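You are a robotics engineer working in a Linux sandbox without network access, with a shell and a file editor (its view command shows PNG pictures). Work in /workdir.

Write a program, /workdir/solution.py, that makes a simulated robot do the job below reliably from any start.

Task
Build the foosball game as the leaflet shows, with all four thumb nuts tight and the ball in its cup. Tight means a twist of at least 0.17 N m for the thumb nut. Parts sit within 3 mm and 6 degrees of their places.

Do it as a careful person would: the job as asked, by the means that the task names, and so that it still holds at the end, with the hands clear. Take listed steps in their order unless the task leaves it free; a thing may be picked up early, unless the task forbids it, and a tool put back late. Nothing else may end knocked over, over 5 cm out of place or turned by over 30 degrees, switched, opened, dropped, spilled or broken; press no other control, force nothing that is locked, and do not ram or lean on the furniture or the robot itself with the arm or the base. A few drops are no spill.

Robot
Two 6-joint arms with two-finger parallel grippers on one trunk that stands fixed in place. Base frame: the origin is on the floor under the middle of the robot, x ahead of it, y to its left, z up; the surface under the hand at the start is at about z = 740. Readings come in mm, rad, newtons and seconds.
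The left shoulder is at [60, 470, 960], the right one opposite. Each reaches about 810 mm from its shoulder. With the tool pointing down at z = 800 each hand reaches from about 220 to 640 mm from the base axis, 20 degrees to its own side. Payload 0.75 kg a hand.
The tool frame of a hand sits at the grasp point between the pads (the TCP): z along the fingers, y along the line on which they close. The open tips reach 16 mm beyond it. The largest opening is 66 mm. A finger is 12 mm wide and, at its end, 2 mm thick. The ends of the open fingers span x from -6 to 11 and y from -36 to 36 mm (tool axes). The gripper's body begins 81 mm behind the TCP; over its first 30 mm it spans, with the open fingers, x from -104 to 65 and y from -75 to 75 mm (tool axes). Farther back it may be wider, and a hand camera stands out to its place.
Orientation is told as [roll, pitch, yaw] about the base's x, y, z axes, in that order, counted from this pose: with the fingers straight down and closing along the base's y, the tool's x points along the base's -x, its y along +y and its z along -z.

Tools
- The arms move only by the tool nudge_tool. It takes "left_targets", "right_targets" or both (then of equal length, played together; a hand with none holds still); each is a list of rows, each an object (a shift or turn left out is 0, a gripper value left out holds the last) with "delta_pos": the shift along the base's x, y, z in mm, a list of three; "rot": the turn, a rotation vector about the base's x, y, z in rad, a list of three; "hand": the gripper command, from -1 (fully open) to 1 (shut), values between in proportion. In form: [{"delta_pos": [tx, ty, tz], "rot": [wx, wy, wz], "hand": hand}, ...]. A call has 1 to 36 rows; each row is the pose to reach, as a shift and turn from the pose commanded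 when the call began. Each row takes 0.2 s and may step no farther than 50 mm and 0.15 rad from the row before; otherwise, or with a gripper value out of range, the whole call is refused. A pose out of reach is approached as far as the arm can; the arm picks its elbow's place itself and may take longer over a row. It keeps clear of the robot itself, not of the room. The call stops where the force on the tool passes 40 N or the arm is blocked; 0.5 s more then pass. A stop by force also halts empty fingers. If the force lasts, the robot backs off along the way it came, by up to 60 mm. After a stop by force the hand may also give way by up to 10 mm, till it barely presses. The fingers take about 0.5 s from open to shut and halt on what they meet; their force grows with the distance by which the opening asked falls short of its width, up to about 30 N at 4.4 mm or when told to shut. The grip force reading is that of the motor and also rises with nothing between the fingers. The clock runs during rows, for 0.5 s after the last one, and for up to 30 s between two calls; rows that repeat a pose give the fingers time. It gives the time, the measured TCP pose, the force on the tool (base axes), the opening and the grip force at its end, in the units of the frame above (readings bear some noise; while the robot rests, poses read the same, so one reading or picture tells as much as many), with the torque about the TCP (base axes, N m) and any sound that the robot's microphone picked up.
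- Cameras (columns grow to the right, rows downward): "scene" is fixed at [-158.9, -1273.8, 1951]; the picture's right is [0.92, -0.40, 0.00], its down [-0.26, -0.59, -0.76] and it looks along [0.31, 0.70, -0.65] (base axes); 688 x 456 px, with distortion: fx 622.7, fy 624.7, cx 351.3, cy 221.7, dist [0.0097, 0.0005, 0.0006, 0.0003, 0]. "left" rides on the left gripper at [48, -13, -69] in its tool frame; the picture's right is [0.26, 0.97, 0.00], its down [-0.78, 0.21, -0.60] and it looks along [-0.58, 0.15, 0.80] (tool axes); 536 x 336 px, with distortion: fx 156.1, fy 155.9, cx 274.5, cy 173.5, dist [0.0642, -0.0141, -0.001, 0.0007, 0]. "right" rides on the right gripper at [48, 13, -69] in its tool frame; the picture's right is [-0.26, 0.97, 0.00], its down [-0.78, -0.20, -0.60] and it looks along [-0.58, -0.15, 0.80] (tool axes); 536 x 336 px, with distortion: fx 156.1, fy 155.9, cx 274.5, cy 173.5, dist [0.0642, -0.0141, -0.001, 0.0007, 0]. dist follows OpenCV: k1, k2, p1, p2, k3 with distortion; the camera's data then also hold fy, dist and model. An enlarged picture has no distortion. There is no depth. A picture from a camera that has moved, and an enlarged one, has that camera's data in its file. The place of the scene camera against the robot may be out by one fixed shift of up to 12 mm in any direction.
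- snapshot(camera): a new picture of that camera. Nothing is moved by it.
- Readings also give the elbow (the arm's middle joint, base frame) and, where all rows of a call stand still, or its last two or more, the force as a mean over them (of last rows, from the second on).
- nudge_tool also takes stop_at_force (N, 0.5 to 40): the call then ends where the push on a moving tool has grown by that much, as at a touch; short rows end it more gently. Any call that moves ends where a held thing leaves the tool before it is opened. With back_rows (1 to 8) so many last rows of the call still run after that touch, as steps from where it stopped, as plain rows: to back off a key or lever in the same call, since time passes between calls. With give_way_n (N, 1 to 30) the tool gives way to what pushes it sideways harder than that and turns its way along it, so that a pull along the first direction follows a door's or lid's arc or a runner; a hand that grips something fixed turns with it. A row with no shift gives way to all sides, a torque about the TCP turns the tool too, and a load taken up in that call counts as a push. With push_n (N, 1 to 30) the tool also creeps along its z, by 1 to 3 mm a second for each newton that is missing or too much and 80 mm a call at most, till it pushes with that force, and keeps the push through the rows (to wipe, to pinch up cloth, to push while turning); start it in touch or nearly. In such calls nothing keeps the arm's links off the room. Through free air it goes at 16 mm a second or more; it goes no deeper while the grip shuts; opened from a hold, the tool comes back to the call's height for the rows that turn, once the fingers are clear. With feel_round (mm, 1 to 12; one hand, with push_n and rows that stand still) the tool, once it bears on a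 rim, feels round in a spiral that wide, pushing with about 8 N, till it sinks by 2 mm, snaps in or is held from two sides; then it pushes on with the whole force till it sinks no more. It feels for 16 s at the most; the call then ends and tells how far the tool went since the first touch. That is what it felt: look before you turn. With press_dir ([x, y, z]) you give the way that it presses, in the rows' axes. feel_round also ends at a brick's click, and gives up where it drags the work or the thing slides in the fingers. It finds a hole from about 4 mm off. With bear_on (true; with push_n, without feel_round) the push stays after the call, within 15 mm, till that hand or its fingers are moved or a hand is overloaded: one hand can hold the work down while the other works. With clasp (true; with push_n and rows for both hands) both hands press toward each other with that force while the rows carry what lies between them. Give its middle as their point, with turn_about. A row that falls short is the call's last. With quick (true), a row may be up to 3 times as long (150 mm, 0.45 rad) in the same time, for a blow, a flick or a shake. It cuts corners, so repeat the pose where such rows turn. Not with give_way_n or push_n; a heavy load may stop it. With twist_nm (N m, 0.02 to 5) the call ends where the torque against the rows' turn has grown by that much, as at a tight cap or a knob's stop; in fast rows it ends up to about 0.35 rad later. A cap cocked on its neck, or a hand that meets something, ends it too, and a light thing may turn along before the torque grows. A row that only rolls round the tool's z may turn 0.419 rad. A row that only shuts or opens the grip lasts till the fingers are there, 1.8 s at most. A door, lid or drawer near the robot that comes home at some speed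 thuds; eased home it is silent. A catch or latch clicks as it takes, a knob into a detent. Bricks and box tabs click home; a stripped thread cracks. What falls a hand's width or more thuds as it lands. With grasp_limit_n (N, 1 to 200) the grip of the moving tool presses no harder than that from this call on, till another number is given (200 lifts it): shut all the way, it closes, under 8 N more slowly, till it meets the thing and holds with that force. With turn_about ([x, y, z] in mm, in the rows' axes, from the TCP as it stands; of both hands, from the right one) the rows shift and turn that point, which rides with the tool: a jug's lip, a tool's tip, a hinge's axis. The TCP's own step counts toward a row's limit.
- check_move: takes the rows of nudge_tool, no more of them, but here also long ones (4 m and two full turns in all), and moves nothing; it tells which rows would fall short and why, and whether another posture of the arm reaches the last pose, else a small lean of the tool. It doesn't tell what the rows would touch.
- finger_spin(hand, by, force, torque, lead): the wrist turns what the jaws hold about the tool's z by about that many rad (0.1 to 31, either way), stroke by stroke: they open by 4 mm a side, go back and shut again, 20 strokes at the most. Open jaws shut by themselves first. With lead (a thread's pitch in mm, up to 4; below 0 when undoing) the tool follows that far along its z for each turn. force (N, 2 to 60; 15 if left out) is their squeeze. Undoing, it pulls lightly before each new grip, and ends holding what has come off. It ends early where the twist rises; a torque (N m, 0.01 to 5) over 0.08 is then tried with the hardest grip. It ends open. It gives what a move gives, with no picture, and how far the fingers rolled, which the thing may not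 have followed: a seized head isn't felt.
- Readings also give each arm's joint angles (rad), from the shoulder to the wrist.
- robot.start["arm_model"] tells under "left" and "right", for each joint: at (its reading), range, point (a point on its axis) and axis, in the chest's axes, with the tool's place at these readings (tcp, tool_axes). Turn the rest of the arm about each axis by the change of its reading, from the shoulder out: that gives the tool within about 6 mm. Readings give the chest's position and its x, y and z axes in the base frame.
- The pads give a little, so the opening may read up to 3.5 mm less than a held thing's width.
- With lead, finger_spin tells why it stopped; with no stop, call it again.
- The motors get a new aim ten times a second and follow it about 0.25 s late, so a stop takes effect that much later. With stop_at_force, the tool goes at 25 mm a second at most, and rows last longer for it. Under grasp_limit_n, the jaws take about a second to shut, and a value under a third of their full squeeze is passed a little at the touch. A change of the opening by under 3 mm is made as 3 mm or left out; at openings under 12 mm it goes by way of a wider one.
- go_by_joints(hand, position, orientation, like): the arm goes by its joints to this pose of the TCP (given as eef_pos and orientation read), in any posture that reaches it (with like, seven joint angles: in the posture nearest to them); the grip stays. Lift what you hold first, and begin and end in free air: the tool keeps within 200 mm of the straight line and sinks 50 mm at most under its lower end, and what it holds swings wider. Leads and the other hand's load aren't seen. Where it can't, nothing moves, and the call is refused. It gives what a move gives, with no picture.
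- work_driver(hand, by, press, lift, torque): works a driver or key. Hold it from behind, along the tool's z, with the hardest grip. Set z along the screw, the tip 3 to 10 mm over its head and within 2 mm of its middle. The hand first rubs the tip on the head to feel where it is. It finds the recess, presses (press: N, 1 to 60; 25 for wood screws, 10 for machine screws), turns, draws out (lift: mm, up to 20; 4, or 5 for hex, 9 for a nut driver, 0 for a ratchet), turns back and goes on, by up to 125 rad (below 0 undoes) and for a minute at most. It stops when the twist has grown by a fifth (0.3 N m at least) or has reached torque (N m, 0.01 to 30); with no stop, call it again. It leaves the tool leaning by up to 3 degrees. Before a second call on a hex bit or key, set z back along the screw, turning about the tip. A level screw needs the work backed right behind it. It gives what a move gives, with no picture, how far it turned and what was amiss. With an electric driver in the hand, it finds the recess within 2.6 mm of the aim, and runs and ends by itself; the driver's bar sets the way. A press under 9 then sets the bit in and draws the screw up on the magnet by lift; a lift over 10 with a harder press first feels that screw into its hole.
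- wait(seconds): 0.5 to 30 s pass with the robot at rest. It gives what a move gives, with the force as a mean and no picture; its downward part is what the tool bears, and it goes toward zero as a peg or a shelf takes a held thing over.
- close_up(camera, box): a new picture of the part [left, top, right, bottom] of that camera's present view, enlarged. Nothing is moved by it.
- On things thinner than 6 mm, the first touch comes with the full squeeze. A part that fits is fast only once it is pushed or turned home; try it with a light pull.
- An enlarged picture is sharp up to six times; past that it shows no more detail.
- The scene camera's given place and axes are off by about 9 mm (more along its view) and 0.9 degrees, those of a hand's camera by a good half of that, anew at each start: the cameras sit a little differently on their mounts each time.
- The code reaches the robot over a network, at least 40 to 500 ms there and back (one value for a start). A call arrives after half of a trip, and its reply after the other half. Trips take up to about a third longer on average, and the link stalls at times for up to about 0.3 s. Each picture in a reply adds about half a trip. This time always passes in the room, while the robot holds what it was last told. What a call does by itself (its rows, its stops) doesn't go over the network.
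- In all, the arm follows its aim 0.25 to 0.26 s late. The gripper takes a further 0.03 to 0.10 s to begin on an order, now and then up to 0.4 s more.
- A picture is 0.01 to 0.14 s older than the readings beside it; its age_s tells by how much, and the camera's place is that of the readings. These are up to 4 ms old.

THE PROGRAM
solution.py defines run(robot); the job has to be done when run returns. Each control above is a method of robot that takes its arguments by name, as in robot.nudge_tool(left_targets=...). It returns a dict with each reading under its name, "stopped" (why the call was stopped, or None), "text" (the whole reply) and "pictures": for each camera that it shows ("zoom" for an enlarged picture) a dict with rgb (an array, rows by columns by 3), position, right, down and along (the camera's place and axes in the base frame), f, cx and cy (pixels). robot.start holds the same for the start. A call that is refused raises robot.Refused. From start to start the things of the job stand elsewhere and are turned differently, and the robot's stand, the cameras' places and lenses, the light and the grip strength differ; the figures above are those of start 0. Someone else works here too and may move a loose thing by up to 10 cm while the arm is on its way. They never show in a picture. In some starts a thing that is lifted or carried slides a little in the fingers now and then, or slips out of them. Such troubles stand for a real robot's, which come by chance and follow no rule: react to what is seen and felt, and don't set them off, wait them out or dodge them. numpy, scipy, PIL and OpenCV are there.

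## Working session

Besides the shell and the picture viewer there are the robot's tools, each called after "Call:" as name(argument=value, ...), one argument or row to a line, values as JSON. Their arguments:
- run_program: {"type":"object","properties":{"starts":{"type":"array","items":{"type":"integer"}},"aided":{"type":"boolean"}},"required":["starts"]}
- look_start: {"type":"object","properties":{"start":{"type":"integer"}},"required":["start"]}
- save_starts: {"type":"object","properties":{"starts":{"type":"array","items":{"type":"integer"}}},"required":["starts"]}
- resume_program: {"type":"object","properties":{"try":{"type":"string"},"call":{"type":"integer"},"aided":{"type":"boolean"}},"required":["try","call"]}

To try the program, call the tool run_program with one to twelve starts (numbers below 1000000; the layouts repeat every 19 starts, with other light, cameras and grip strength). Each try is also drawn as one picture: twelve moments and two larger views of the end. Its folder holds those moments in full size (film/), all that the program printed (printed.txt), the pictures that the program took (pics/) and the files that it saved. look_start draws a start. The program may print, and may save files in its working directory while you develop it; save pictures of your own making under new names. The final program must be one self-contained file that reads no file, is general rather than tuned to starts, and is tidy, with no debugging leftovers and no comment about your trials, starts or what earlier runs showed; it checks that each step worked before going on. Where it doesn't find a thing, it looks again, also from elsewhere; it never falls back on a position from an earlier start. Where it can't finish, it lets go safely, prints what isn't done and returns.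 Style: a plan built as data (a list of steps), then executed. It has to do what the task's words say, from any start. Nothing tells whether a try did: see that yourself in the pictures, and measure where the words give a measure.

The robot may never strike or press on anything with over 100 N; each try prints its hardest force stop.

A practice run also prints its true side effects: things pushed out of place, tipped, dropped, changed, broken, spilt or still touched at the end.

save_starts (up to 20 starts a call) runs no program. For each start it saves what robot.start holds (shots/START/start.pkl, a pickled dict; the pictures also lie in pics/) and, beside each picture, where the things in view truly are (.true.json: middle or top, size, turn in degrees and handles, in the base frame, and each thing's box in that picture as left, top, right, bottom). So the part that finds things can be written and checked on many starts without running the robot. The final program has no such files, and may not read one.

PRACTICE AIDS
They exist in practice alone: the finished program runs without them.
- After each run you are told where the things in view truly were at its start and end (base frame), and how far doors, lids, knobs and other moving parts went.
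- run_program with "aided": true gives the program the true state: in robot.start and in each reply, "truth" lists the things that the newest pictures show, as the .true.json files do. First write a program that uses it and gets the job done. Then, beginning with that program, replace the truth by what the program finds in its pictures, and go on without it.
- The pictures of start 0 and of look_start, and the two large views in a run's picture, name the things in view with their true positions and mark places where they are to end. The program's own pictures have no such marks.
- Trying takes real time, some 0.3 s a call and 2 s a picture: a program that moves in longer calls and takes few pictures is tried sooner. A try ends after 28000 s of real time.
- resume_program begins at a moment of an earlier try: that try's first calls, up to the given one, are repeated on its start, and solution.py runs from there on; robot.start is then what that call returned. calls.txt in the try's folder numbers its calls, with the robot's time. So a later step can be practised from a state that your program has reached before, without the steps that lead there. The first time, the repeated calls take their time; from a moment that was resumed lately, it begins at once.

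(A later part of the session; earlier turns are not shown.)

```bash
cd /workdir
cat src/a_geometry.py src/b_solids.py src/c_parts.py src/d_kinds.py
```

```text
"""Builds the table-top foosball game of the leaflet.

Every part is known as a small 3D model. The hand cameras fit these models to
the edges in their pictures, which tells where things lie and where the hands
truly are. The job is a list of steps (PLAN); each is planned from what is seen,
carried out and checked. Lengths are in mm, poses are 4 x 4 matrices.
"""
import functools
import itertools
import math

import cv2
import numpy as np
from scipy.ndimage import distance_transform_edt, maximum_filter1d
from scipy.spatial import ConvexHull
from scipy.spatial.transform import Rotation

# ---------------------------------------------------------------- poses

EX, EY, EZ = np.eye(3)
DOWN = np.diag([-1.0, 1.0, -1.0])
DEG = math.pi / 180


def unit(v):
    v = np.asarray(v, float)
    return v / np.maximum(np.linalg.norm(v, axis=-1, keepdims=True), 1e-12)


def norm(v):
    return float(np.linalg.norm(v))


def wrap(angle):
    return (angle + math.pi) % (2 * math.pi) - math.pi


def turn(vector):
    """The rotation matrix of a rotation vector."""
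    return cv2.Rodrigues(np.asarray(vector, float))[0]


def turn_vector(matrix):
    return Rotation.from_matrix(matrix[:3, :3]).as_rotvec()


def swing(a, b):
    """The shortest rotation that takes direction a to direction b."""
    axis = np.cross(a, b)
    if norm(axis) < 1e-9 and np.dot(a, b) < 0:
        return turn(math.pi * unit(np.cross(a, [0.3, 0.5, 0.8])))
    return turn(unit(axis) * math.atan2(norm(axis), np.dot(a, b)))


def pose(position=(0, 0, 0), rotation=None):
    result = np.eye(4)
    result[:3, 3] = position
    if rotation is not None:
        result[:3, :3] = rotation
    return result


def flat_pose(x, y, z, yaw=0.0):
    return pose((x, y, z), turn(EZ * yaw))


def inverse(p):
    return pose(-p[:3, :3].T @ p[:3, 3], p[:3, :3].T)


def apply(p, points):
    return np.asarray(points, float) @ p[:3, :3].T + p[:3, 3]


def shifted(p, shift):
    return pose(p[:3, 3] + shift, p[:3, :3])


def moved(p, twist):
    """The pose turned about its own origin by twist[:3] and shifted by twist[3:]."""
    return pose(p[:3, 3] + twist[3:], turn(twist[:3]) @ p[:3, :3])


def difference(a, b):
    """The twist that moves pose b to pose a."""
    return np.r_[turn_vector(a[:3, :3] @ b[:3, :3].T), a[:3, 3] - b[:3, 3]]


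def between(a, b, share):
    return moved(a, difference(b, a) * share)


def yaw_of(p):
    return math.atan2(p[1, 0] - p[0, 1], p[0, 0] + p[1, 1])


def levelled(p, height=None):
    """The pose with its z upright; its x keeps its heading."""
    return flat_pose(*p[:2, 3], p[2, 3] if height is None else height, math.atan2(p[1, 0], p[0, 0]))


def turns_from(poses, p):
    """By what angle each of some poses is turned against a pose."""
    return np.arccos(np.clip(((poses[..., :3, :3] * p[:3, :3]).sum((-1, -2)) - 1) / 2, -1, 1))


def grid(*axes):
    """All combinations of these coordinates, as rows."""
    return np.stack(np.meshgrid(*axes, indexing="ij"), -1).reshape(-1, len(axes)).astype(float)


def block(low, high):
    """The eight corners of a box."""
    return grid(*zip(low, high))


def spins(count):
    """Evenly spaced turns about z, as poses."""
    return np.array([flat_pose(0, 0, 0, 2 * math.pi * k / count) for k in range(count)])


def spread(turns, shifts, axes=None, about=(0, 0, 0)):
    """The covariance of a twist: standard turns (degrees) and shifts along given axes.

    The turns are about the point that lies at the offset `about` from the pose's origin.
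    """
    axes = np.eye(3) if axes is None else axes[:3, :3]
    w = (axes * np.broadcast_to(turns, 3) * DEG).T
    v = (axes * np.broadcast_to(shifts, 3)).T
    modes = np.block([[w, np.cross(about, w)], [np.zeros((3, 3)), v]])
    return modes.T @ modes

# ---------------------------------------------------------------- solids

COLOURS = {
    "table": (146, 94, 57), "wood": (150, 95, 52), "board": (156, 122, 72), "pitch": (48, 100, 44),
    "red": (165, 48, 42), "blue": (64, 97, 155), "white": (230, 220, 203), "black": (50, 47, 43),
    "rail": (54, 66, 48), "steel": (150, 143, 133), "brass": (150, 108, 30), "yellow": (202, 165, 43),
    "skin": (225, 170, 130), "finger": (54, 52, 50), "net": (165, 155, 140), "hole": (16, 15, 14), "bore": (16, 15, 14)}
MATERIAL = {name: index for index, name in enumerate(COLOURS)}
FACES = 26
SAMPLE_STEP = 1.5
CORNER, SIDE, RING, LINE = range(4)


class Solid:
    """A convex piece: its planes, and samples of the edges that a picture may show of it.

    An edge sample is a row: point, tangent, two normals, radius of the rounding, kind, number.
    """

    def __init__(self, material, corners, normals, edges):
        self.material = MATERIAL[material]
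        self.corners = np.asarray(corners, float)
        normals = np.resize(normals, (FACES, 3))
        self.planes = np.c_[normals, (self.corners @ normals.T).max(0)]
        self.centre = (self.corners.min(0) + self.corners.max(0)) / 2
        self.radius = np.linalg.norm(self.corners - self.centre, axis=1).max()
        self.edges = np.vstack(edges)

    def placed(self, place):
        """A copy at a pose that is turned about z only."""
        rows = self.edges.copy()
        rows[:, :3] = apply(place, rows[:, :3])
        rows[:, 3:12] = (rows[:, 3:12].reshape(-1, 3) @ place[:3, :3].T).reshape(-1, 9)
        return Solid(list(MATERIAL)[self.material], apply(place, self.corners), self.planes[:, :3] @ place[:3, :3].T, [rows])


def edge_rows(points, tangent, first, second, radius, kind):
    count = len(points)
    vectors = [np.broadcast_to(v, (count, 3)) for v in (tangent, first, second)]
    return np.column_stack([points, *vectors, np.full(count, radius), np.full(count, kind),
                            np.arange(count) - count // 2])


def straight_edge(a, b, first, second, radius, kind):
    a, b = np.asarray(a, float), np.asarray(b, float)
    length = norm(b - a)
    count = int((length - 2 * radius * (kind == CORNER)) / SAMPLE_STEP)
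    along = (np.arange(max(count, 0)) - (count - 1) / 2) * SAMPLE_STEP
    return edge_rows((a + b) / 2 + along[:, None] * unit(b - a), unit(b - a), first, second, radius, kind)


def around(radius):
    angles = np.linspace(0, 2 * math.pi, max(12, 4 * int(math.pi * radius / SAMPLE_STEP / 2)), endpoint=False)
    return np.cos(angles)[:, None], np.sin(angles)[:, None]


def hull(material, corners, rounding=0.0):
    corners = np.asarray(corners, float)
    shell = ConvexHull(corners)
    normals = shell.equations[:, :3]
    edges = []
    for face, neighbours in enumerate(shell.neighbors):
        for other in neighbours:
            if other > face and normals[face] @ normals[other] < 0.999:
                a, b = corners[np.intersect1d(shell.simplices[face], shell.simplices[other])]
                edges.append(straight_edge(a, b, normals[face], normals[other], rounding, CORNER))
    return Solid(material, corners, np.unique(normals.round(6), axis=0), edges)


def box(material, xs, ys, zs, rounding=0.0):
    return hull(material, list(itertools.product(xs, ys, zs)), rounding)


def cylinder(material, a, b, radius, rounding=0.0, rims=True):
    a, b = np.asarray(a, float), np.asarray(b, float)
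    axis = unit(b - a)
    u, v = swing(EZ, axis).T[:2]
    angles = np.linspace(0, 2 * math.pi, FACES - 2, endpoint=False)[:, None]
    ring = np.cos(angles) * u + np.sin(angles) * v
    edges = [straight_edge(a + rounding * axis, b - rounding * axis, side * axis, axis, radius, SIDE)
             for side in (-1, 1)]
    cos, sin = around(radius)
    out = cos * u + sin * v
    for end, normal in ((a, -axis), (b, axis)) if rims else ():
        edges.append(edge_rows(end + radius * out, np.cross(axis, out), out, normal, rounding, CORNER))
    return Solid(material, np.vstack([a + radius * ring, b + radius * ring]), np.vstack([ring, axis, -axis]), edges)


def sphere(material, centre, radius):
    out = unit([p for p in itertools.product((-1, 0, 1), repeat=3) if any(p)])
    cos, sin = around(radius)
    rim = edge_rows(np.tile(centre, (len(cos), 1)), EZ, cos * EX + sin * EY, EZ, radius, RING)
    return Solid(material, np.asarray(centre) + radius * out, out, [rim])


def painted_line(points, width):
    return np.vstack([straight_edge(a, b, EZ, EZ, width, LINE) for a, b in zip(points, points[1:])])


def painted_circle(centre, radius, width):
    cos, sin = around(radius)
    return edge_rows(centre + radius * (cos * EX + sin * EY), cos * EY - sin * EX, EZ, EZ, width, LINE)


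class Shape:
    """A rigid thing made of solids."""

    def __init__(self, solids, lines=()):
        self.solids, self.lines = solids, lines
        self.planes = np.array([s.planes for s in solids])
        self.centres = np.array([s.centre for s in solids])
        self.radii = np.array([s.radius for s in solids])
        self.materials = np.array([s.material for s in solids])
        self.corners = np.vstack([s.corners for s in solids])
        self.edges = np.vstack([s.edges for s in solids] + list(lines))
        self.low, self.high = self.corners.min(0), self.corners.max(0)
        self.middle, self.reach = (self.low + self.high) / 2, np.linalg.norm(self.corners, axis=1).max()
        self.slender = np.ptp(self.corners[:, 0]) > 4 * np.ptp(self.corners[:, 1:], axis=0).max()

    def cast(self, origin, rays):
        """For unit rays from an origin: the distance, material and normal of the first hit."""
        offsets = self.centres - origin
        along = rays @ offsets.T
        ray, solid = np.nonzero((offsets ** 2).sum(1) - along ** 2 < self.radii ** 2)
        room = (self.planes[..., 3] - self.planes[..., :3] @ origin)[solid]
        slope = np.einsum("nfk,nk->nf", self.planes[solid, :, :3], rays[ray])
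        meet = room / np.where(np.abs(slope) < 1e-9, 1e-9, slope)
        entries = np.where(slope <= -1e-9, meet, -np.inf)
        face, enter = entries.argmax(1), entries.max(1)
        hit = np.nonzero((enter < np.where(slope > -1e-9, meet, np.inf).min(1)) & (enter > 0))[0]
        hit = hit[np.argsort(-enter[hit])]
        distance, material, normal = np.full(len(rays), np.inf), np.zeros(len(rays), int), np.zeros((len(rays), 3))
        distance[ray[hit]] = enter[hit]
        material[ray[hit]] = self.materials[solid[hit]]
        normal[ray[hit]] = self.planes[solid[hit], face[hit], :3]
        return distance, material, normal

    def clearance(self, points, limit):
        """How far each point lies outside the shape, up to a limit."""
        result = np.full(len(points), float(limit))
        near = np.nonzero(((points > self.low - limit) & (points < self.high + limit)).all(1))[0]
        squares = ((points[near, None] - self.centres) ** 2).sum(2)
        point, solid = np.nonzero(squares < (self.radii + limit) ** 2)
        planes = self.planes[solid]
        outside = np.einsum("nfk,nk->nf", planes[..., :3], points[near[point]]) - planes[..., 3]
        np.minimum.at(result, near[point], outside.max(1))
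        return result


def cast(bodies, origin, rays):
    """First hits of rays among (shape, pose) pairs; what misses them all counts as table."""
    distance, material = np.full(len(rays), np.inf), np.full(len(rays), MATERIAL["table"])
    normal, owner = np.tile(EZ, (len(rays), 1)), np.full(len(rays), -1)
    for index, (shape, place) in enumerate(bodies):
        offset = place[:3, 3] - origin
        near = np.nonzero(offset @ offset - (rays @ offset) ** 2 < shape.reach ** 2)[0]
        if len(near):
            d, m, n = shape.cast(-offset @ place[:3, :3], rays[near] @ place[:3, :3])
            closer = d < distance[near]
            near = near[closer]
            distance[near], material[near], owner[near] = d[closer], m[closer], index
            normal[near] = n[closer] @ place[:3, :3].T
    return distance, material, normal, owner


def from_above(shape, place, points):
    """The height and material of a shape over points (x, y); -inf where it is not."""
    eye = np.r_[points.mean(0), 2e5]
    rays = unit(np.c_[points, np.full(len(points), place[2, 3])] - eye)
    distance, material, _ = shape.cast(apply(inverse(place), eye), rays @ place[:3, :3])
    return eye[2] + distance * rays[:, 2], material


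# ---------------------------------------------------------------- the parts

TABLE = 740.0
BOARD = 8.0
WALL_TOP, PITCH_LEVEL, POCKET_FLOOR, ROD_LEVEL, CUP_FLOOR = 82.0, 28.0, 25.0, 73.7, 56.4
STUD, STUD_TOP, PIN_TOP = (70.0, 79.0), 103.0, 91.0
RAIL_HEIGHT, RAIL_TOP, BALL_RADIUS = 12.0, 94.0, 9.0
SIDES = (-1, 1)


def cabinet_shape():
    """x runs to the blue end, the cup hangs on the -y side, the origin is on the table."""
    top, pitch = WALL_TOP, PITCH_LEVEL
    solids = [box("pitch", (-135.3, 135.3), (-73, 73), (24, pitch)), box("wood", (-135, 135), (-73, 73), (16, 24)),
              box("wood", (-13.3, 13.3), (-111.7, -108.2), (53, 63.5), 0.6),
              box("wood", (-13.3, 13.3), (-88.5, -84), (53, 63.5), 0.6),
              box("wood", (-13.3, 13.3), (-111.7, -84), (53, CUP_FLOOR), 0.6)]
    lines = [painted_line([(0, -73, pitch), (0, 73, pitch)], 1.2), painted_circle(EZ * pitch, 24, 1.2)]
    cuts = [-147] + [x + s * 4.35 for x in (-105, -35, 35, 105) for s in SIDES] + [147]
    for s in SIDES:
        wall = (s * 72.9, s * 85)
        solids += [box("wood", (-147, 147), wall, (15.6, 70.6), 1.0),
                   box("red" if s < 0 else "blue", (s * 102.45, s * 135.3), (-29.4, 29.4), (27, pitch + 0.05)),
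                   box("wood", (s * 135, s * 174.4), (-33.3, 33.3), (18, POCKET_FLOOR), 1.0),
                   box("wood", (s * 168.5, s * 174.4), (-33.3, 33.3), (23, 33.6), 1.0),
                   box("wood", (s * 9.8, s * 13.3), (-111.7, -84), (53, 63.5), 0.6)]
        for a, b in zip(cuts[::2], cuts[1::2]):
            profile = ((a, 68), (b, 68), (a, top - 2.2), (b, top - 2.2), (a + 2.2, top), (b - 2.2, top))
            solids.append(hull("wood", [(x, y, z) for y in wall for x, z in profile], 0.5))
        lines.append(painted_line([(s * x, y, pitch) for x, y in
                                   ((135, 46.65), (83.7, 46.65), (83.7, -46.65), (135, -46.65))], 1.2))
        for t in SIDES:
            stud = np.array([s * STUD[0], t * STUD[1], 0])
            solids += [box("wood", (s * 134.8, s * 147), (t * 27.7, t * 76), (15.6, top), 1.0),
                       box("wood", (s * 145, s * 174.4), (t * 27.5, t * 33.3), (23, 33.6), 1.0),
                       box("wood", (s * 122, s * 147), (t * 60, t * 85), (0, 16), 1.0),
                       cylinder("steel", stud + EZ * (top - 1), stud + EZ * STUD_TOP, 3.05, 1.0),
                       cylinder("brass", (s * 141, t * 43, top - 1), (s * 141, t * 43, PIN_TOP), 2.55, 2.0)]
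    return Shape(solids, lines)


def goal_shape():
    """Open toward -x."""
    solids = [box("white", (-16, 16), (-27, 27), heights, 0.6) for heights in ((0, 3), (47, 50))]
    solids.append(box("net", (14, 15.5), (-24, 24), (3, 47)))
    for s in SIDES:
        solids.append(box("net", (-13, 13), (s * 25, s * 26.5), (3, 47)))
        solids += [box("white", (t * 13, t * 16), (s * 24, s * 27), (1, 49), 0.6) for t in SIDES]
    return Shape(solids)


def nut_shape():
    return Shape([cylinder("black", EZ * 4.8, EZ * 16, 12.2, 0.2), cylinder("brass", EZ * 0, EZ * 4.8, 7.7, 0.2),
                  cylinder("hole", EZ * -0.05, EZ * 16.05, 3.25)])


def bar_shape(colour):
    """Along x."""
    solids = [box(colour, (-54, 54), (-8, 8), (0, 10.8), 0.8), cylinder("steel", (-33, 0, 19.5), (33, 0, 19.5), 1.2)]
    for s in SIDES:
        solids += [box(colour, (s * 30.8, s * 34.8), (-2.6, 2.6), (10, 25), 0.6),
                   cylinder("bore", (s * 43, 0, -0.05), (s * 43, 0, 10.85), 3.0)]
    solids += [cylinder("white", (x - 3.9, 0, 19.5), (x + 3.9, 0, 19.5), 5, 3.8) for x in range(-18, 19, 9)]
    return Shape(solids)


def rail_shape():
    return Shape([box("rail", (-147, 147), (-9, 9), (0, RAIL_HEIGHT), 0.8)]
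                 + [cylinder("bore", (s * STUD[0], 0, -0.05), (s * STUD[0], 0, RAIL_HEIGHT + 0.05), 3.4) for s in SIDES])


def rod_shape(colour, men):
    """Along x with the handle at -x; the origin is on the axis, between the bumpers."""
    solids = [cylinder("steel", EX * -107, EX * 111, 3.25, 0.3), cylinder(colour, EX * -159, EX * -107, 8.3, 1.5)]
    solids += [cylinder("black", EX * (s * 54.2), EX * (s * 60.6), 6.55, 1.0) for s in SIDES]
    for x in men:
        solids += [box(colour, (x - 8.75, x + 8.75), (-5.8, 5.8), (-13.5, 8.1), 2.0),
                   box("white", (x - 7, x + 7), (-5.05, 5.05), (-24.3, -12.5), 1.5),
                   box(colour, (x - 4.45, x + 4.45), (-3.6, 3.6), (-37.5, -23.5), 1.0),
                   box("black", (x - 4.9, x + 4.9), (-4.25, 4.25), (-41.8, -37.1), 1.0), sphere("skin", (x, 0, 14.3), 6)]
    return Shape(solids)


def tray_shape():
    solids = [box("board", (-160, 160), (-109, 109), (0, BOARD), 0.5), box("board", (124, 146), (-51, -29), (7, 13), 0.5)]
    solids += [box("board", (s * 89, s * 101), (33, 98), (7, 16), 0.5) for s in SIDES]
    solids += [cylinder("board", (x, y, 7), (x, y, 20), 2.2) for x in (-128, -83) for y in (-12, -68)]
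    return Shape(solids)


def rack_shape():
    return Shape([box("board", (-160, 160), (-108, 108), (0, BOARD), 0.5)]
                 + [box("board", (s * 71, s * 81), (-100, 100), (7, 61), 0.5) for s in SIDES])


def leaflet_shape():
    """It faces -x and leans back on a flat foot; the origin is under its lower edge."""
    return Shape([hull("white", [(x + d, y, z) for x, z in ((0, 1), (140, 266)) for y in (-210, 210) for d in (0, 4)]),
                  box("net", (4, 190), (-210, 210), (0, 2))])


def finger_shape(margin=0.0):
    """The finger on the +y side, with its tip's inner face at y = 0."""
    m = margin
    return Shape([hull("finger", [(x, y, 16 + m) for x in (-2.2 - m, 7.6 + m) for y in (-m, 1.7 + m)]
                       + [(x, y, -44) for x in (-21.4 - m, 20.5 + m) for y in (4.7 - m, 25 + m)])])


CABINET = cabinet_shape()
FINGER, FINGER_SHADOW = finger_shape(), finger_shape(1.5)


class Kind:
    """What is known of one sort of thing.

    key: the colour that gives it away. rests: the directions in it that may point up.
    twins: in how many turns about z it is the same. grips: point, closing line, width, cost.
    gates: on its way down to its place, at which height which points must be how well aimed.
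    marks: points of which the camera should see one while the thing is held.
    rolls: by how much it may be turned about x when it is put in its place.
    leans: from which angles it falls back to its first rest.
    play: how far off along x, y and z it may seem when it is in its place.
    square: it is large and stands level on the table, about square to the robot.
    """

    def __init__(self, name, shape, key, count=1, rests=(EZ,), twins=1, grips=(), gates=(), marks=(),
                 rolls=(0,), leans=(12, 24), play=2.3, square=False):
        self.name, self.shape, self.key, self.count, self.square = name, shape, MATERIAL[key], count, square
        self.rests, self.twins, self.play = unit(rests), spins(twins), play
        self.grips, self.gates, self.marks, self.leans = grips, gates, marks, leans
        self.skin = np.vstack([shape.corners, shape.edges[::4, :3]])
        self.bulk = grid(*(np.linspace(a, b, int((b - a) / 20) + 2) for a, b in zip(shape.low, shape.high)))
        self.rolls = np.array([pose(rotation=turn(EX * roll * DEG)) for roll in rolls])

    def resting(self, up):
        """Its pose on a level at height 0 with this direction up."""
        rotation = swing(up, EZ)
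        return pose(-EZ * (self.shape.corners @ rotation[2]).min(), rotation)

    def settled(self, place):
        """The number of the rest to which it falls when it is let go at this pose, and its pose then."""
        nearness = (place @ self.twins)[:, 2, :3] @ self.rests.T + 0.2 * (np.arange(len(self.rests)) == 0)
        twin, rest = np.unravel_index(nearness.argmax(), nearness.shape)
        rotation = (place @ self.twins[twin])[:3, :3]
        return int(rest), pose(place[:3, 3], swing(rotation @ self.rests[rest], EZ) @ rotation)

    def sway(self, place):
        """The doubt about the pose of a thing that rolls freely about its x."""
        return spread((10 * (len(self.rolls) > 1), 0, 0), 0, place)


class Thing:
    """One thing on the table, at the pose where it was last seen."""

    def __init__(self, kind, place):
        self.kind, self.pose = kind, place

    @property
    def body(self):
        return self.kind.shape, self.pose

    @property
    def middle(self):
        return apply(self.pose, self.kind.shape.middle)

    def corners(self, margin=0.0):
        return apply(self.pose, block(self.kind.shape.low - margin, self.kind.shape.high + margin))


def rod_kind(colour, role):
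    men = (0,) if role == "keeper" else (-34, 34)
    places = (-40, -30, -20, 22) if role == "keeper" else (-14, -5, 5, 14)
    grips = [(EX * x, turn(EX * roll * DEG) @ EY, 7, 0.015 * abs(x + 20)) for x in places for roll in range(0, 180, 15)]
    return Kind(f"{colour} {role} rod", rod_shape(colour, men), colour, rests=(EZ, EY, -EY), grips=grips,
                gates=[(11.3, [(s * 79, 0, 0, 1, 3.0) for s in SIDES] + [(0, 0, 1, 0, 1.5)])],
                rolls=range(-30, 31, 15), play=(2.3, 4, 4))


def bar_kind(colour):
    grips = [((x, 0, 7), EY, 16, 0.02 * abs(x)) for x in range(-24, 25, 12)] + [((x, 0, 8.6), EY, 16, 0.6) for x in (-18, 0, 18)]
    grips += [((0, 0, 12), EZ, 24.5, 1.0)] + [((s * 47, 0, 5.4), EZ, 10.8, 1.2) for s in SIDES]
    return Kind(f"{colour} score bar", bar_shape(colour), colour, rests=(EZ, EY), twins=2, grips=grips, leans=(34, 40),
                gates=[(9.0, [(s * 43, 0, 1, 1, 1.5) for s in SIDES])])


GOAL = Kind("goal", goal_shape(), "white", 2, (EZ, EY, EX),
            grips=[((x, 0, 44), EY, 54, 0.02 * abs(x)) for x in (-8, 0, 5, 9)]
            + [((0, y, 46), EX, 32, 0.5 + 0.02 * abs(y)) for y in (-12, 0, 12)],
            gates=[(57.0, [(-11, 0, 0, 1, 0.8), (-16, 0, 0, 1, 0.8)]),
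                   (8.6, [(16, s * 27, 1, 0, 0.9) for s in SIDES] + [(16, 0, 0, 1, 0.7)])])
RODS = {(colour, role): rod_kind(colour, role) for colour in ("red", "blue") for role in ("keeper", "forward")}
RAIL = Kind("rail", rail_shape(), "rail", 2, (EZ, EY), 2, leans=(40, 46),
            grips=[((x, 0, 7), EY, 18, 0.6 * abs(x / 26) ** 3) for x in range(-39, 40, 13)]
            + [((x, 0, 6), EZ, 12, 0.6 * abs(x / 26) ** 3) for x in (-26, 0, 26)],
            marks=[(s * STUD[0], 0, RAIL_HEIGHT) for s in SIDES],
            gates=[(21.0, [(s * STUD[0], 0, 1, 1, 1.2) for s in SIDES])])
NUT = Kind("thumb nut", nut_shape(), "black", 4, (EZ, (0.74, 0, 0.67), EX, -EZ), 24,
           grips=[(EZ * 10.4, EY, 24, 0.0)], gates=[(3.0, [(0, 0, 1, 1, 0.85)])])
BARS = {colour: bar_kind(colour) for colour in ("red", "blue")}
BALL = Kind("ball", Shape([sphere("yellow", (0, 0, 0), BALL_RADIUS)]), "yellow", twins=24, play=5.0,
            grips=[((0, 0, 0), EY, 18, 0.0), ((0, 0, 2.3), EY, 18, 2.0)])
FRAME = Kind("cabinet", CABINET, "pitch")
LEAFLET = Kind("leaflet", leaflet_shape(), "white", square=True)
TRAY = Kind("tray", tray_shape(), "board", square=True)
RACK = Kind("rack", rack_shape(), "board", square=True)
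PARTS = [RAIL, *BARS.values(), *RODS.values(), GOAL, NUT, BALL]
PIN = Kind("pin", Shape([cylinder("steel", EZ * -9, EZ * 0, 2.8), cylinder("wood", EZ * -20, EZ * -9, 30)]), "steel", twins=24,
           grips=[(EZ * z, EY, 5.5, 0.0) for z in (0.3, -1.5)])
PINS = np.array([(s * x, t * y, z) for x, y, z in ((*STUD, STUD_TOP), (141, 43, PIN_TOP)) for s in SIDES for t in SIDES])


# ---------------------------------------------------------------- the plan

class Step:
    """Puts a thing in its seat, given in the cabinet's frame. Steps of one stage may go in any order.

    The thing is let go `above` its seat; a screwed thing is then turned down and tightened.
    """

    def __init__(self, stage, title, kind, seat, above=0.0, screwed=False):
        self.stage, self.title, self.kind, self.above, self.screwed = stage, title, kind, above, screwed
        self.seat = flat_pose(*seat[:3], seat[3] * DEG)
        self.release = shifted(self.seat, EZ * above)


PLAN = [
    Step(1, "goal at the red end", GOAL, (-151.8, 0, POCKET_FLOOR, 180)),
    Step(1, "goal at the blue end", GOAL, (151.8, 0, POCKET_FLOOR, 0)),
    Step(2, "red keeper rod", RODS["red", "keeper"], (-105, 0, ROD_LEVEL, 90)),
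    Step(2, "red forward rod", RODS["red", "forward"], (35, 0, ROD_LEVEL, 90)),
    Step(3, "blue keeper rod", RODS["blue", "keeper"], (105, 0, ROD_LEVEL, -90)),
    Step(3, "blue forward rod", RODS["blue", "forward"], (-35, 0, ROD_LEVEL, -90)),
    Step(4, "rail on the cup's side", RAIL, (0, -STUD[1], WALL_TOP, 0)),
    Step(4, "rail on the plain side", RAIL, (0, STUD[1], WALL_TOP, 0)),
    Step(5, "nut at the red end, cup's side", NUT, (-STUD[0], -STUD[1], RAIL_TOP, 0), above=6.0, screwed=True),
    Step(5, "nut at the blue end, cup's side", NUT, (STUD[0], -STUD[1], RAIL_TOP, 0), above=6.0, screwed=True),
    Step(5, "nut at the red end, plain side", NUT, (-STUD[0], STUD[1], RAIL_TOP, 0), above=6.0, screwed=True),
    Step(5, "nut at the blue end, plain side", NUT, (STUD[0], STUD[1], RAIL_TOP, 0), above=6.0, screwed=True),
    Step(6, "red score bar", BARS["red"], (-141, 0, WALL_TOP, 90)),
    Step(6, "blue score bar", BARS["blue"], (141, 0, WALL_TOP, 90)),
    Step(7, "ball in its cup", BALL, (0, -98.3, 67.0, 0), above=3.5),
]
SLIDING = [step for step in PLAN if step.kind in RODS.values()]


@functools.lru_cache(maxsize=None)
def built(steps):
    """The cabinet with the things of these steps in their seats, as one kind of thing."""
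    solids = [solid.placed(step.seat) for step in steps for solid in step.kind.shape.solids]
    return Kind("cabinet", Shape(CABINET.solids + solids, CABINET.lines), "pitch")
```

```bash
cd /workdir && cat src/e_vision.py src/f_finding.py
```

```text
# ---------------------------------------------------------------- pictures

def features(rgb):
    """Red against green, blue against green, and brightness, all as logarithms."""
    r, g, b = np.moveaxis(np.log(np.asarray(rgb, np.float32) + 10), -1, 0)
    return np.stack([r - g, b - g, (r + g + b) / 5], -1)


LOOKS = features(list(COLOURS.values()))


class View:
    """One picture, without distortion, and the pose of its camera (x right, y down, z along)."""

    def __init__(self, picture):
        rgb = np.asarray(picture["rgb"])
        self.f, self.centre = float(picture["f"]), np.array([picture["cx"], picture["cy"]], float)
        self.size = np.array(rgb.shape[1::-1])
        if np.any(picture.get("dist", 0)):
            given = np.array([[self.f, 0, self.centre[0]], [0, picture.get("fy", self.f), self.centre[1]], [0, 0, 1]])
            wanted = np.array([[self.f, 0, self.centre[0]], [0, self.f, self.centre[1]], [0, 0, 1]])
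            maps = cv2.initUndistortRectifyMap(given, np.asarray(picture["dist"], float), None, wanted,
                                               tuple(self.size), cv2.CV_32FC1)
            rgb = cv2.remap(rgb, *maps, cv2.INTER_LINEAR, borderMode=cv2.BORDER_REPLICATE)
        self.rgb = rgb
        self.image = features(cv2.GaussianBlur(rgb.astype(np.float32), (0, 0), 0.7))
        axes = np.array([picture["right"], picture["down"], picture["along"]], float).T
        self.pose = pose(picture["position"], Rotation.from_matrix(axes).as_matrix())
        self.fingers, self.tint = [], np.zeros(3)

    @property
    def eye(self):
        return self.pose[:3, 3]

    def project(self, points):
        x, y, depth = np.moveaxis((points - self.eye) @ self.pose[:3, :3], -1, 0)
        scale = self.f / np.maximum(depth, 1.0)
        return np.stack([x * scale + self.centre[0], y * scale + self.centre[1]], -1), depth

    def rays(self, pixels):
        flat = (np.asarray(pixels, float) - self.centre) / self.f
        return unit(np.concatenate([flat, np.ones(flat.shape[:-1] + (1,))], -1) @ self.pose[:3, :3].T)

    def on_level(self, pixels, height):
        rays = self.rays(pixels)
        return self.eye + rays * ((height - self.eye[2]) / np.minimum(rays[..., 2:], -0.02))

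    def shows(self, pixels, margin=2):
        return ((pixels > margin) & (pixels < self.size - 1 - margin)).all(-1)

    def may_show(self, points, reach):
        """Whether anything within some reach of these points is in the picture."""
        pixels, depth = self.project(points)
        return self.shows(pixels, -1.5 * reach * self.f / np.maximum(depth, 1.0)[..., None])

    def sample(self, pixels):
        pixels = np.asarray(pixels, np.float32)
        return cv2.remap(self.image, pixels[..., 0], pixels[..., 1], cv2.INTER_LINEAR, borderMode=cv2.BORDER_REPLICATE)

    def blockers(self):
        return [(shape, self.pose @ place) for shape, place in self.fingers]


class Outline:
    """The edge points of a shape that a view should show, and how each should look."""

    def __init__(self, view, shape, place, others=(), most=500):
        self.view = view
        rows = shape.edges
        eye = apply(inverse(place), view.eye)
        point, tangent, first, second = rows[:, 0:3], rows[:, 3:6].copy(), rows[:, 6:9], rows[:, 9:12]
        radius, kind, number = rows[:, 12:13], rows[:, 13], rows[:, 14].astype(int)
        sight = eye - point
        facing_first, facing_second = (sight * first).sum(1) > 0, (sight * second).sum(1) > 0
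        across = unit(np.cross(tangent, sight))

        middle = unit(first + second)
        outward = across * np.sign((across * middle).sum(1, keepdims=True))
        outward = np.where((facing_first & facing_second)[:, None], middle, outward)
        inset = (first + second) / (1 + (first * second).sum(1, keepdims=True) + 1e-6)
        seen = np.where((kind == CORNER)[:, None], point + radius * (outward - inset), point)

        curved = (kind == SIDE) | (kind == RING)
        toward = unit(sight - (kind == SIDE)[:, None] * tangent * (sight * tangent).sum(1, keepdims=True))
        u = unit(np.cross(toward, [0.36, 0.48, 0.8]))
        outward = np.where((kind == RING)[:, None], first[:, :1] * u + first[:, 1:2] * np.cross(toward, u),
                           np.cross(first, toward))
        sine = np.clip(radius / np.maximum((sight * toward).sum(1, keepdims=True), 1e-6), 0, 1)
        seen = np.where(curved[:, None], point + radius * (outward * np.sqrt(1 - sine ** 2) + toward * sine), seen)
        tangent[kind == RING] = np.cross(toward, outward)[kind == RING]
        sharp = np.where(curved[:, None], seen, point)

        pixel, depth = view.project(apply(place, seen))
        step = view.project(apply(place, seen + tangent * SAMPLE_STEP))[0] - pixel
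        length = np.linalg.norm(step, axis=1)
        keep = (curved | facing_first | facing_second) & (depth > 20) & view.shows(pixel) & (length > 0.08)
        spacing = max(3.0, length[keep].sum() / (2.5 * most))
        keep &= number % np.ceil(spacing / np.maximum(length, 0.08)).astype(int) == 0
        seen, sharp, pixel, depth, kind = seen[keep], apply(place, sharp[keep]), pixel[keep], depth[keep], kind[keep]
        normal = unit(step[keep]) @ np.array([[0.0, 1.0], [-1.0, 0.0]])
        width = radius[keep, 0] * view.f / depth

        count = len(seen)
        base = view.project(sharp)[0]
        aside = normal * np.where(curved[keep], 1.5 + 0.12 * width, 1.5)[:, None]
        rays = view.rays(np.vstack([base, base - aside, base + aside]))
        bodies = [(shape, place)] + list(others) + view.blockers()
        distance, material, facing, owner = (v.reshape((3, count) + v.shape[1:]) for v in cast(bodies, view.eye, rays))
        own = np.linalg.norm(sharp - view.eye, axis=1)
        slack = np.where(curved[keep], 0.8 + 0.6 * radius[keep, 0], 0.6)
        hidden = ((owner[1:] != 0) & (distance[1:] < own - 4)).any(0)
        change = LOOKS[material[2]] - LOOKS[material[1]]
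        contrast = np.linalg.norm(change, axis=1)
        crease = ((facing[1] * facing[2]).sum(1) < 0.8) & (width < 4)
        stepped = np.abs(np.minimum(distance[1], 1e4) - np.minimum(distance[2], 1e4)) > 12
        keep = (distance[0] > own - slack) & ~hidden & ((contrast > 0.3) | crease | stepped | (kind == LINE))

        self.points, self.normal, self.width = seen[keep], normal[keep], width[keep]
        self.leeway = np.hypot(1.2, 0.25 * view.f / depth[keep])
        bore = (material[1:, keep] == MATERIAL["bore"]).any(0)
        self.line, self.plain = kind[keep] == LINE, ((contrast[keep] <= 0.3) | bore) & (kind[keep] != LINE)
        change = np.where(self.line[:, None], LOOKS[MATERIAL["white"]] - LOOKS[MATERIAL["pitch"]], change[keep])
        contrast = np.maximum(np.linalg.norm(change, axis=1), 1e-6)
        self.direction = change / contrast[:, None]
        self.expected = np.select([self.plain, self.line], [0.12, np.clip(self.width / 5, 0.1, 0.5)], 0.45 * contrast)
        mirroring = (kind == SIDE) & (material[1:] == MATERIAL["steel"]).any(0)
        self.weight = np.select([bore, mirroring[keep], self.plain], [1.0, 0.12, 0.3], 1.0)

    def __len__(self):
        return len(self.points)

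    def profiles(self, place, radius):
        """How much the picture looks like each edge, at whole pixels along its normal."""
        pixel = self.view.project(apply(place, self.points))[0]
        gap = np.where(self.line, np.maximum(1.8, self.width), 1.2)[:, None, None]
        centres = pixel[:, None] + np.arange(-radius, radius + 1)[:, None] * self.normal[:, None]
        along = (self.normal @ np.array([[0.0, -1.2], [1.2, 0.0]]))[:, None]
        before, here, after = (
            (self.view.sample(centres + side * gap * self.normal[:, None] + along)
             + self.view.sample(centres + side * gap * self.normal[:, None] - along)) / 2 for side in (-1, 0, 1))
        change = np.where(self.line[:, None, None], here - (before + after) / 2, after - before)
        response = np.einsum("nsk,nk->ns", change, self.direction)
        response[self.plain] = np.linalg.norm(change[self.plain], axis=2) - 0.02
        return np.maximum(response / self.expected[:, None], 0) * self.view.shows(centres, 1)

    def slopes(self, place):
        """How far each point moves along its normal, in pixels, for each part of a twist."""
        view = self.view
        world = apply(place, self.points)
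        pixel, depth = view.project(world)
        back = -(self.normal * (pixel - view.centre)).sum(1, keepdims=True)
        gradient = np.hstack([self.normal * view.f, back]) @ view.pose[:3, :3].T / depth[:, None]
        return np.hstack([np.cross(world - place[:3, 3], gradient), gradient])

    def matches(self, place, radius):
        """The offset of the best edge near each point, and its strength from 0 to 1."""
        profile = self.profiles(place, radius + 1)
        inner = profile[:, 1:-1]
        peak = (inner >= profile[:, :-2]) & (inner > profile[:, 2:])
        nearness = np.exp(-0.5 * (np.arange(-radius, radius + 1) / (0.8 * radius)) ** 2)
        best = (np.tanh(inner) * peak * nearness).argmax(1)
        rows = np.arange(len(best))
        low, top, high = (profile[rows, best + k] for k in range(3))
        fine = np.clip((high - low) / np.maximum(2 * (2 * top - low - high), 1e-6), -0.5, 0.5)
        return best - radius + fine, np.clip(1.6 * top - 0.3, 0, 1) * peak[rows, best]


class Fit:
    """A fitted pose; `share` of its `count` expected edge points were found."""

    def __init__(self, place, share=0.0, count=0.0, information=None):
        self.pose, self.share, self.count = place, share, count
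        self.information = np.zeros((6, 6)) if information is None else information


def search(outlines, place, root, offset):
    """The best node of a grid over the doubt that is left, and the doubt that remains after it."""
    slopes = np.vstack([o.slopes(place) for o in outlines]) @ root
    values, vectors = np.linalg.eigh(slopes.T @ slopes / len(slopes))
    sizes = np.sqrt(np.maximum(values, 1e-9))
    step = 1.5
    while np.prod(2 * np.floor(2.2 * sizes / step + 0.3) + 1) > 4000:
        step *= 1.15
    halves = np.floor(2.2 * sizes / step + 0.3)
    nodes = np.stack(np.meshgrid(*[np.arange(-h, h + 1) * step / s for h, s in zip(halves, sizes)]), -1).reshape(-1, 6)
    nodes = nodes[(nodes ** 2).sum(1) < 9] @ vectors.T
    radius = int(min(3 * norm(sizes) + step + 2, 110))
    profiles = np.vstack([np.minimum(o.profiles(place, radius), 1) * o.weight[:, None] for o in outlines])
    profiles = maximum_filter1d(profiles, 2 * int(step * 0.6) + 1, axis=1)
    profiles = cv2.blur(profiles.astype(np.float32), (2 * int(step * 0.5) + 1, 1))
    index = np.clip(np.rint(nodes @ slopes.T).astype(int) + radius, 0, 2 * radius)
    score = profiles[np.arange(len(slopes)), index].mean(1) - 0.006 * ((nodes + offset) ** 2).sum(1)
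    return root @ nodes[score.argmax()], root @ vectors * np.minimum(1, 0.7 * step / sizes), norm(np.minimum(sizes, step))


def slid(outlines, place, doubt):
    """The best-looking pose along a slender thing's length, on which most of its edges are silent."""
    size = math.sqrt(place[:3, 0] @ doubt[3:, 3:] @ place[:3, 0])

    def score(x):
        there = place @ pose(EX * x)
        return sum(np.minimum(o.profiles(there, 1).max(1), 1) @ o.weight for o in outlines) - 0.4 * (x / size) ** 2

    return place @ pose(EX * max(np.linspace(-3.5, 3.5, 2 * int(7 * min(size, 5)) + 3) * size, key=score))


def fit(views, shape, start, doubt, others=(), most=450):
    """Fits a shape to the edges in the views, from a start pose whose twist has the covariance `doubt`."""
    doubt = doubt + spread(0.01, 0.01)
    prior, first_root = np.linalg.inv(doubt), np.linalg.cholesky(doubt)
    place, root = start, first_root
    views = [view for view in views if view.may_show(start[:3, 3], shape.reach)]

    def look(points):
        found = (Outline(view, shape, place, others, points) for view in views)
        return [o for o in found if len(o) >= 4]

    for _ in range(4):
        outlines = look(min(most, 220))
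        if not outlines:
            return Fit(start)
        twist, root, left = search(outlines, place, root, np.linalg.solve(first_root, difference(place, start)))
        place = moved(place, twist)
        if left < 4.5:
            break
    for stage, (radius, scale) in enumerate(((5, 2.0), (4, 1.2), (3, 0.8), (3, 0.6))):
        if stage % 2 == 0:
            outlines = look(most)
            if not outlines:
                return Fit(start)
        if stage == 1 and shape.slender:
            place = slid(outlines, place, doubt)
        offset, strength = np.hstack([o.matches(place, radius) for o in outlines])
        slopes = np.vstack([o.slopes(place) for o in outlines])
        trust = np.hstack([o.weight for o in outlines])
        gain = min(1.0, 40 / max((trust * strength).sum(), 1)) / 0.5 ** 2
        twist, away = np.zeros(6), difference(place, start)
        for _ in range(4):
            weight = gain * trust * strength / (1 + ((offset - slopes @ twist) / scale) ** 2)
            information = slopes.T @ (slopes * weight[:, None])
            twist = np.linalg.solve(information + prior, slopes.T @ (weight * offset) - prior @ away)
        place = moved(place, twist)
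    found = strength * np.exp(-0.5 * ((offset - slopes @ twist) / np.hstack([o.leeway for o in outlines])) ** 2)
    return Fit(place, float(found @ trust / trust.sum()), float(trust.sum()), information)



# ---------------------------------------------------------------- finding things by their colours

class Colours:
    """How much each pixel of a view looks like each material, from 0 to 1."""

    def __init__(self, view, masks=()):
        self.view = view
        weights = np.float32([1, 1, 0.7]) / 0.09
        image, looks = (view.image - view.tint).astype(np.float32) * weights, LOOKS * weights
        gaps = (looks ** 2).sum(1) - 2 * image @ looks.T
        self.maps = np.exp((gaps.min(-1, keepdims=True) - gaps) / 2).astype(np.float16)
        columns, rows = np.arange(2, view.size[0], 4), np.arange(2, view.size[1], 4)
        rays = view.rays(grid(columns, rows))
        covered = (cast(view.blockers() + list(masks), view.eye, rays)[3] >= 0) | (rays[:, 2] > -0.45)
        covered = cv2.dilate(covered.reshape(len(columns), -1).T.astype(np.uint8), np.ones((3, 3)))
        self.free = np.pad(cv2.resize(covered, tuple(view.size), interpolation=cv2.INTER_NEAREST)[1:-1, 1:-1] == 0, 1)
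        self.maps *= self.free[..., None]

    def at(self, pixels, materials):
        """The likeness at these pixels, and whether they are in sight."""
        x, y = (np.clip(pixels[..., k] + 0.5, 0, self.view.size[k] - 1).astype(np.int32) for k in (0, 1))
        index = y * int(self.view.size[0]) + x
        return self.maps.take(index * len(COLOURS) + materials), self.free.take(index)

    def patch(self, shape, place, most):
        """A grid of pixels over a body, as columns and rows."""
        pixels = self.view.project(apply(place, block(shape.low - 4, shape.high + 4)))[0]
        low, high = np.clip(pixels.min(0), 0, self.view.size), np.clip(pixels.max(0), 0, self.view.size)
        stride = int(math.sqrt(np.prod(high - low) / most)) + 1
        return [np.arange(int(a), int(b), stride) for a, b in zip(low, high)], stride

    def claim(self, shape, place):
        """Takes away the colours that this body explains."""
        (xs, ys), stride = self.patch(shape, place, 20000)
        _, shown, _, owner = cast([(shape, place)], self.view.eye, self.view.rays(grid(xs, ys)))
        for material in np.unique(shown[owner == 0]):
            mask = np.zeros(self.free.shape, np.uint8)
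            x, y = grid(xs, ys)[(owner == 0) & (shown == material)].astype(int).T
            mask[y, x] = 1
            self.maps[cv2.dilate(mask, np.ones((stride + 3, stride + 3))) > 0, material] = 0

    def seeds(self, kind):
        """Pixels in patches of a kind's key colour that aren't far too wide for it."""
        core = cv2.erode((self.maps[..., kind.key] > 0.7).astype(np.uint8), np.ones((2, 2)))[::2, ::2]
        width = 1.2 * np.median(kind.shape.high - kind.shape.low) * self.view.f / (self.view.eye[2] - TABLE)
        wide = cv2.morphologyEx(core, cv2.MORPH_OPEN, np.ones((int(width) + 3,) * 2))
        return 2.0 * np.argwhere(core > cv2.dilate(wide, np.ones((5, 5))))[:, ::-1]


class Pattern:
    """Points on top of a resting thing with their colours, and a ring round it that lacks its key colour."""

    def __init__(self, kind, up):
        self.rest = kind.resting(up)
        corners = apply(self.rest, kind.shape.corners)[:, :2]
        self.step = float(np.clip(np.ptp(corners, axis=0).min() / 4.5, 4, 12))
        cell = self.step / 4
        xs, ys = (np.arange(low - 3 * self.step, high + 3 * self.step, cell) for low, high in zip(corners.min(0), corners.max(0)))
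        height, material = from_above(kind.shape, self.rest, grid(xs, ys))
        points, solid = np.c_[grid(xs, ys), height], np.isfinite(height)

        def depth(mask):
            return distance_transform_edt(mask.reshape(len(xs), -1)).ravel() * cell

        groups = []
        for shown in np.unique(material[solid]):
            inside = depth(solid & (material == shown))
            if inside.max() >= 2.4 and (shown not in UNSURE or shown == np.bincount(material[solid]).argmax() == MATERIAL["net"]):
                count = int(np.clip(math.sqrt((inside > 0).sum()) * cell / 2, 5, 30))
                groups.append((scattered(points[inside >= min(inside.max(), self.step) * 0.55], count), shown, 1))
            if shown == kind.key:
                self.anchor = points[np.argmax(np.minimum(inside, 2 * self.step) - 0.02 * np.linalg.norm(points, axis=1).clip(0, 400))]
        gap = depth(~solid)
        ring = scattered(points[(gap > 0.9 * self.step) & (gap < 1.4 * self.step), :2], 28)
        nearest = np.linalg.norm(ring[:, None] - points[solid, :2], axis=2).argmin(1)
        groups.append((np.c_[ring, points[solid, 2][nearest]], kind.key, -1))
        order = np.argsort(np.hstack([np.linspace(0, 1, len(group[0])) for group in groups]), kind="stable")
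        self.points = (np.vstack([group[0] for group in groups]) - self.anchor)[order]
        self.materials, self.signs = (np.hstack([np.full(len(g[0]), g[k]) for g in groups])[order] for k in (1, 2))
        self.reach = np.linalg.norm(self.points[:, :2], axis=1).max()
        same = len(kind.twins) if up[2] ** 2 > 0.99 and (len(kind.twins) > 2 or norm(self.anchor[:2]) < self.step) else 1
        most = 40 * DEG if kind.square else math.pi / same
        self.yaws = np.arange(-most, most, np.clip(1.2 * self.step / self.reach, 1.5 * DEG, 30 * DEG))

    def scores(self, colours, anchors, yaws, most=None):
        x, y, z = self.points[:most].T
        cos, sin = np.cos(yaws)[:, None], np.sin(yaws)[:, None]
        points = anchors[:, None] + np.stack([cos * x - sin * y, sin * x + cos * y, z + 0 * cos], -1)
        likeness, seen = totals = np.zeros((2,) + points.shape[:2], np.float32)
        for c in colours:
            near = c.view.may_show(anchors, 0.4 * self.reach)
            totals[:, near] += c.at(c.view.project(points[near])[0], self.materials[:most])
        mean, inside = (likeness + 0.04) / (seen + 0.1), self.signs[:most] > 0
        return mean[:, inside].mean(1) - 0.6 * mean[:, ~inside].mean(1)

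    def guesses(self, colours, seeds, level, near):
        """The best scores with their poses, for a thing that rests at this level."""
        anchors = np.vstack([c.view.on_level(pixels, level + self.anchor[2]) for c, pixels in zip(colours, seeds)])
        anchors = anchors[np.linalg.norm(anchors[:, :2] - near[0][:2], axis=1) < near[1]]
        anchors = anchors[np.unique(np.rint(anchors[:, :2] / self.step), axis=0, return_index=True)[1]]
        anchors, yaws = np.repeat(anchors, len(self.yaws), 0), np.tile(self.yaws, len(anchors))
        for most, keep in ((10, 4000), (24, 600), (None, 200)):
            scores = np.hstack([self.scores(colours, anchors[k:k + 20000], yaws[k:k + 20000], most)
                                for k in range(0, len(yaws) + 1, 20000)])
            best = np.argsort(-scores)[:keep]
            scores, anchors, yaws = scores[best], anchors[best], yaws[best]
        return [(score, flat_pose(*anchor, yaw) @ shifted(self.rest, -self.anchor))
                for score, anchor, yaw in zip(scores, anchors, yaws)]


UNSURE = [MATERIAL[name] for name in ("steel", "net", "hole", "bore", "brass", "skin")]


def scattered(points, count):
    """Some of the points, each as far as can be from those before it."""
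    chosen, gaps = [0], np.full(len(points), np.inf)
    while len(chosen) < min(count, len(points)):
        gaps = np.minimum(gaps, np.linalg.norm(points - points[chosen[-1]], axis=1))
        chosen.append(gaps.argmax())
    return points[chosen]


@functools.lru_cache(maxsize=None)
def patterns(kind):
    return [Pattern(kind, up) for up in kind.rests]


def likeness(colours, kind, place, others):
    """How well the colours in and round a thing's outline agree with this pose, up to 1.

    Every patch of the thing counts alike, however small it shows.
    """
    values, cells, spill = [np.zeros(0)], [np.zeros((0, 3))], 0.0
    for c in colours:
        (xs, ys), stride = c.patch(kind.shape, place, 6000)
        if min(len(xs), len(ys)) < 3:
            continue
        rays = c.view.rays(grid(xs, ys))
        distance, shown, _, owner = cast([(kind.shape, place)] + list(others), c.view.eye, rays)
        value, seen = c.at(grid(xs, ys), np.where(owner == 0, shown, kind.key))
        inside = seen & (owner == 0) & ~np.isin(shown, UNSURE)
        beside = distance_transform_edt((owner != 0).reshape(len(xs), -1)).ravel()
        beside = seen & (beside * stride > 1.5) & (beside < 5) & ((owner < 0) | (shown != kind.key))
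        spill += value[beside].sum(dtype=float)
        points = apply(inverse(place), c.view.eye + rays[inside] * distance[inside, None])
        values.append(value[inside])
        cells.append(np.c_[np.rint(points[:, :2] / (kind.shape.reach / 4)), shown[inside] == kind.key])
    values, cell = np.hstack(values), np.unique(np.vstack(cells), axis=0, return_inverse=True)[1].ravel()
    counts = np.bincount(cell)
    weights = np.minimum(counts, 25)
    return float(np.bincount(cell, values) / counts @ weights / (weights.sum() + 5) * len(values) / (len(values) + spill + 1))


def loose_doubt(kind, place, angle, shift, eye):
    """The doubt about a thing's pose: an angle in degrees, a shift in mm, and twice that toward the eye."""
    middle = apply(place, kind.shape.middle)
    return (spread(min(angle, 2.5 * shift / kind.shape.reach / DEG), shift, about=middle - place[:3, 3])
            + spread(0, (0, 0, 2 * shift), axes=swing(EZ, unit(eye - middle))) + kind.sway(place))


def in_sight(colours, kind, place):
    """The share of a thing that at least one of the views shows."""
    points = apply(place @ inverse(patterns(kind)[0].rest), patterns(kind)[0].points + patterns(kind)[0].anchor)
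    return np.any([c.at(c.view.project(points)[0], 0)[1] for c in colours], axis=0).mean()


def supported(kind, place, known, eye):
    """From 1 down to 0 as a thing at this pose would hang in the air or be sunk in the ground."""
    relief, points = Relief(known), apply(place, kind.skin)
    afloat = min(relief.gap(points, 8), points[:, 2].min() - TABLE - 20)
    sunk = -relief.gap(points, -16)
    return float(np.clip(1.5 - (max(afloat, sunk) - 0.03 * norm(eye - place[:3, 3])) / 10, 0, 1))


def judge(kind, colours, place, doubt, known):
    """Fits a thing to the views: how sure it is that it is there, and its pose."""
    found = fit([c.view for c in colours], kind.shape, place, doubt, known)
    quality = math.sqrt(found.share * likeness(colours, kind, found.pose, known))
    return quality * (supported(kind, found.pose, known, colours[0].view.eye) if known else 1.0), found.pose


def find(kind, colours, known, near, levels=(0, 14, 28)):
    """The best-looking thing of this kind that isn't among the known bodies: its quality and pose.

    `near` is a point and a radius.
    """
    seeds = [c.seeds(kind) for c in colours]
    guesses = [(score - 0.03 * (pattern is not patterns(kind)[0]), place) for pattern in patterns(kind)
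               for level in ((0,) if kind.square else levels) for score, place in pattern.guesses(colours, seeds, TABLE + level, near)]
    guesses.sort(key=lambda guess: -guess[0])
    tried, best = [], (0.0, None)
    for score, place in guesses:
        if len(tried) == (4 if kind.shape.reach > 100 else 10) or score < max(0.3, guesses[0][0] - 0.3 - 0.2 * (best[0] < 0.6)):
            break
        middle = apply(place, kind.shape.middle)
        there = [p for p in tried if norm(middle - apply(p, kind.shape.middle)) < 20]
        if len(there) > 3 or any(p[2, :3] @ place[2, :3] > 0.8 and (len(kind.twins) > 1 and p[2, 2] > 0.9 or p[:3, 0] @ place[:3, 0] > 0.7)
                                 for p in there):
            continue
        tried.append(place)
        best_placed = sorted(colours, key=lambda c: norm(c.view.eye - middle) - 1e3 * in_sight([c], kind, place))[:3]
        eye = best_placed[0].view.eye
        doubt = (spread((0.4, 0.4, 3), (12, 20, 2), place) if kind.square
                 else loose_doubt(kind, place, 8, 0.7 * patterns(kind)[0].step, eye))
        quality, place = judge(kind, best_placed, place, doubt, known)
        if len(colours) > 1 and quality > 0.4 and in_sight(best_placed[:1], kind, place) > 0.8:
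            quality = max(quality, judge(kind, best_placed[:1], place, loose_doubt(kind, place, 2, 2, eye), known)[0])
        quality *= min(1.0, in_sight(colours, kind, place) / (0.4 if kind.square else 0.8))
        if quality > best[0]:
            best = quality, place
    return best


def find_all(kinds, colours, known, near):
    """One thing for each kind of the list, as far as they show; the surest takes its pixels first."""
    kinds, known, things, offers = list(kinds), list(known), [], {}
    while kinds:
        offers = {kind: offers.get(kind) or find(kind, colours, known, near) for kind in set(kinds)}
        kind = max(offers, key=lambda k: offers[k][0])
        quality, place = offers[kind]
        if quality < 0.5:
            break
        things.append(Thing(kind, place))
        record("found", None, kind=kind, quality=quality, pose=place)
        kinds.remove(kind)
        known.append(things[-1].body)
        for c in colours:
            c.claim(*known[-1])
        offers = {other: offer for other, offer in offers.items() if other.key != kind.key}
    return things
```

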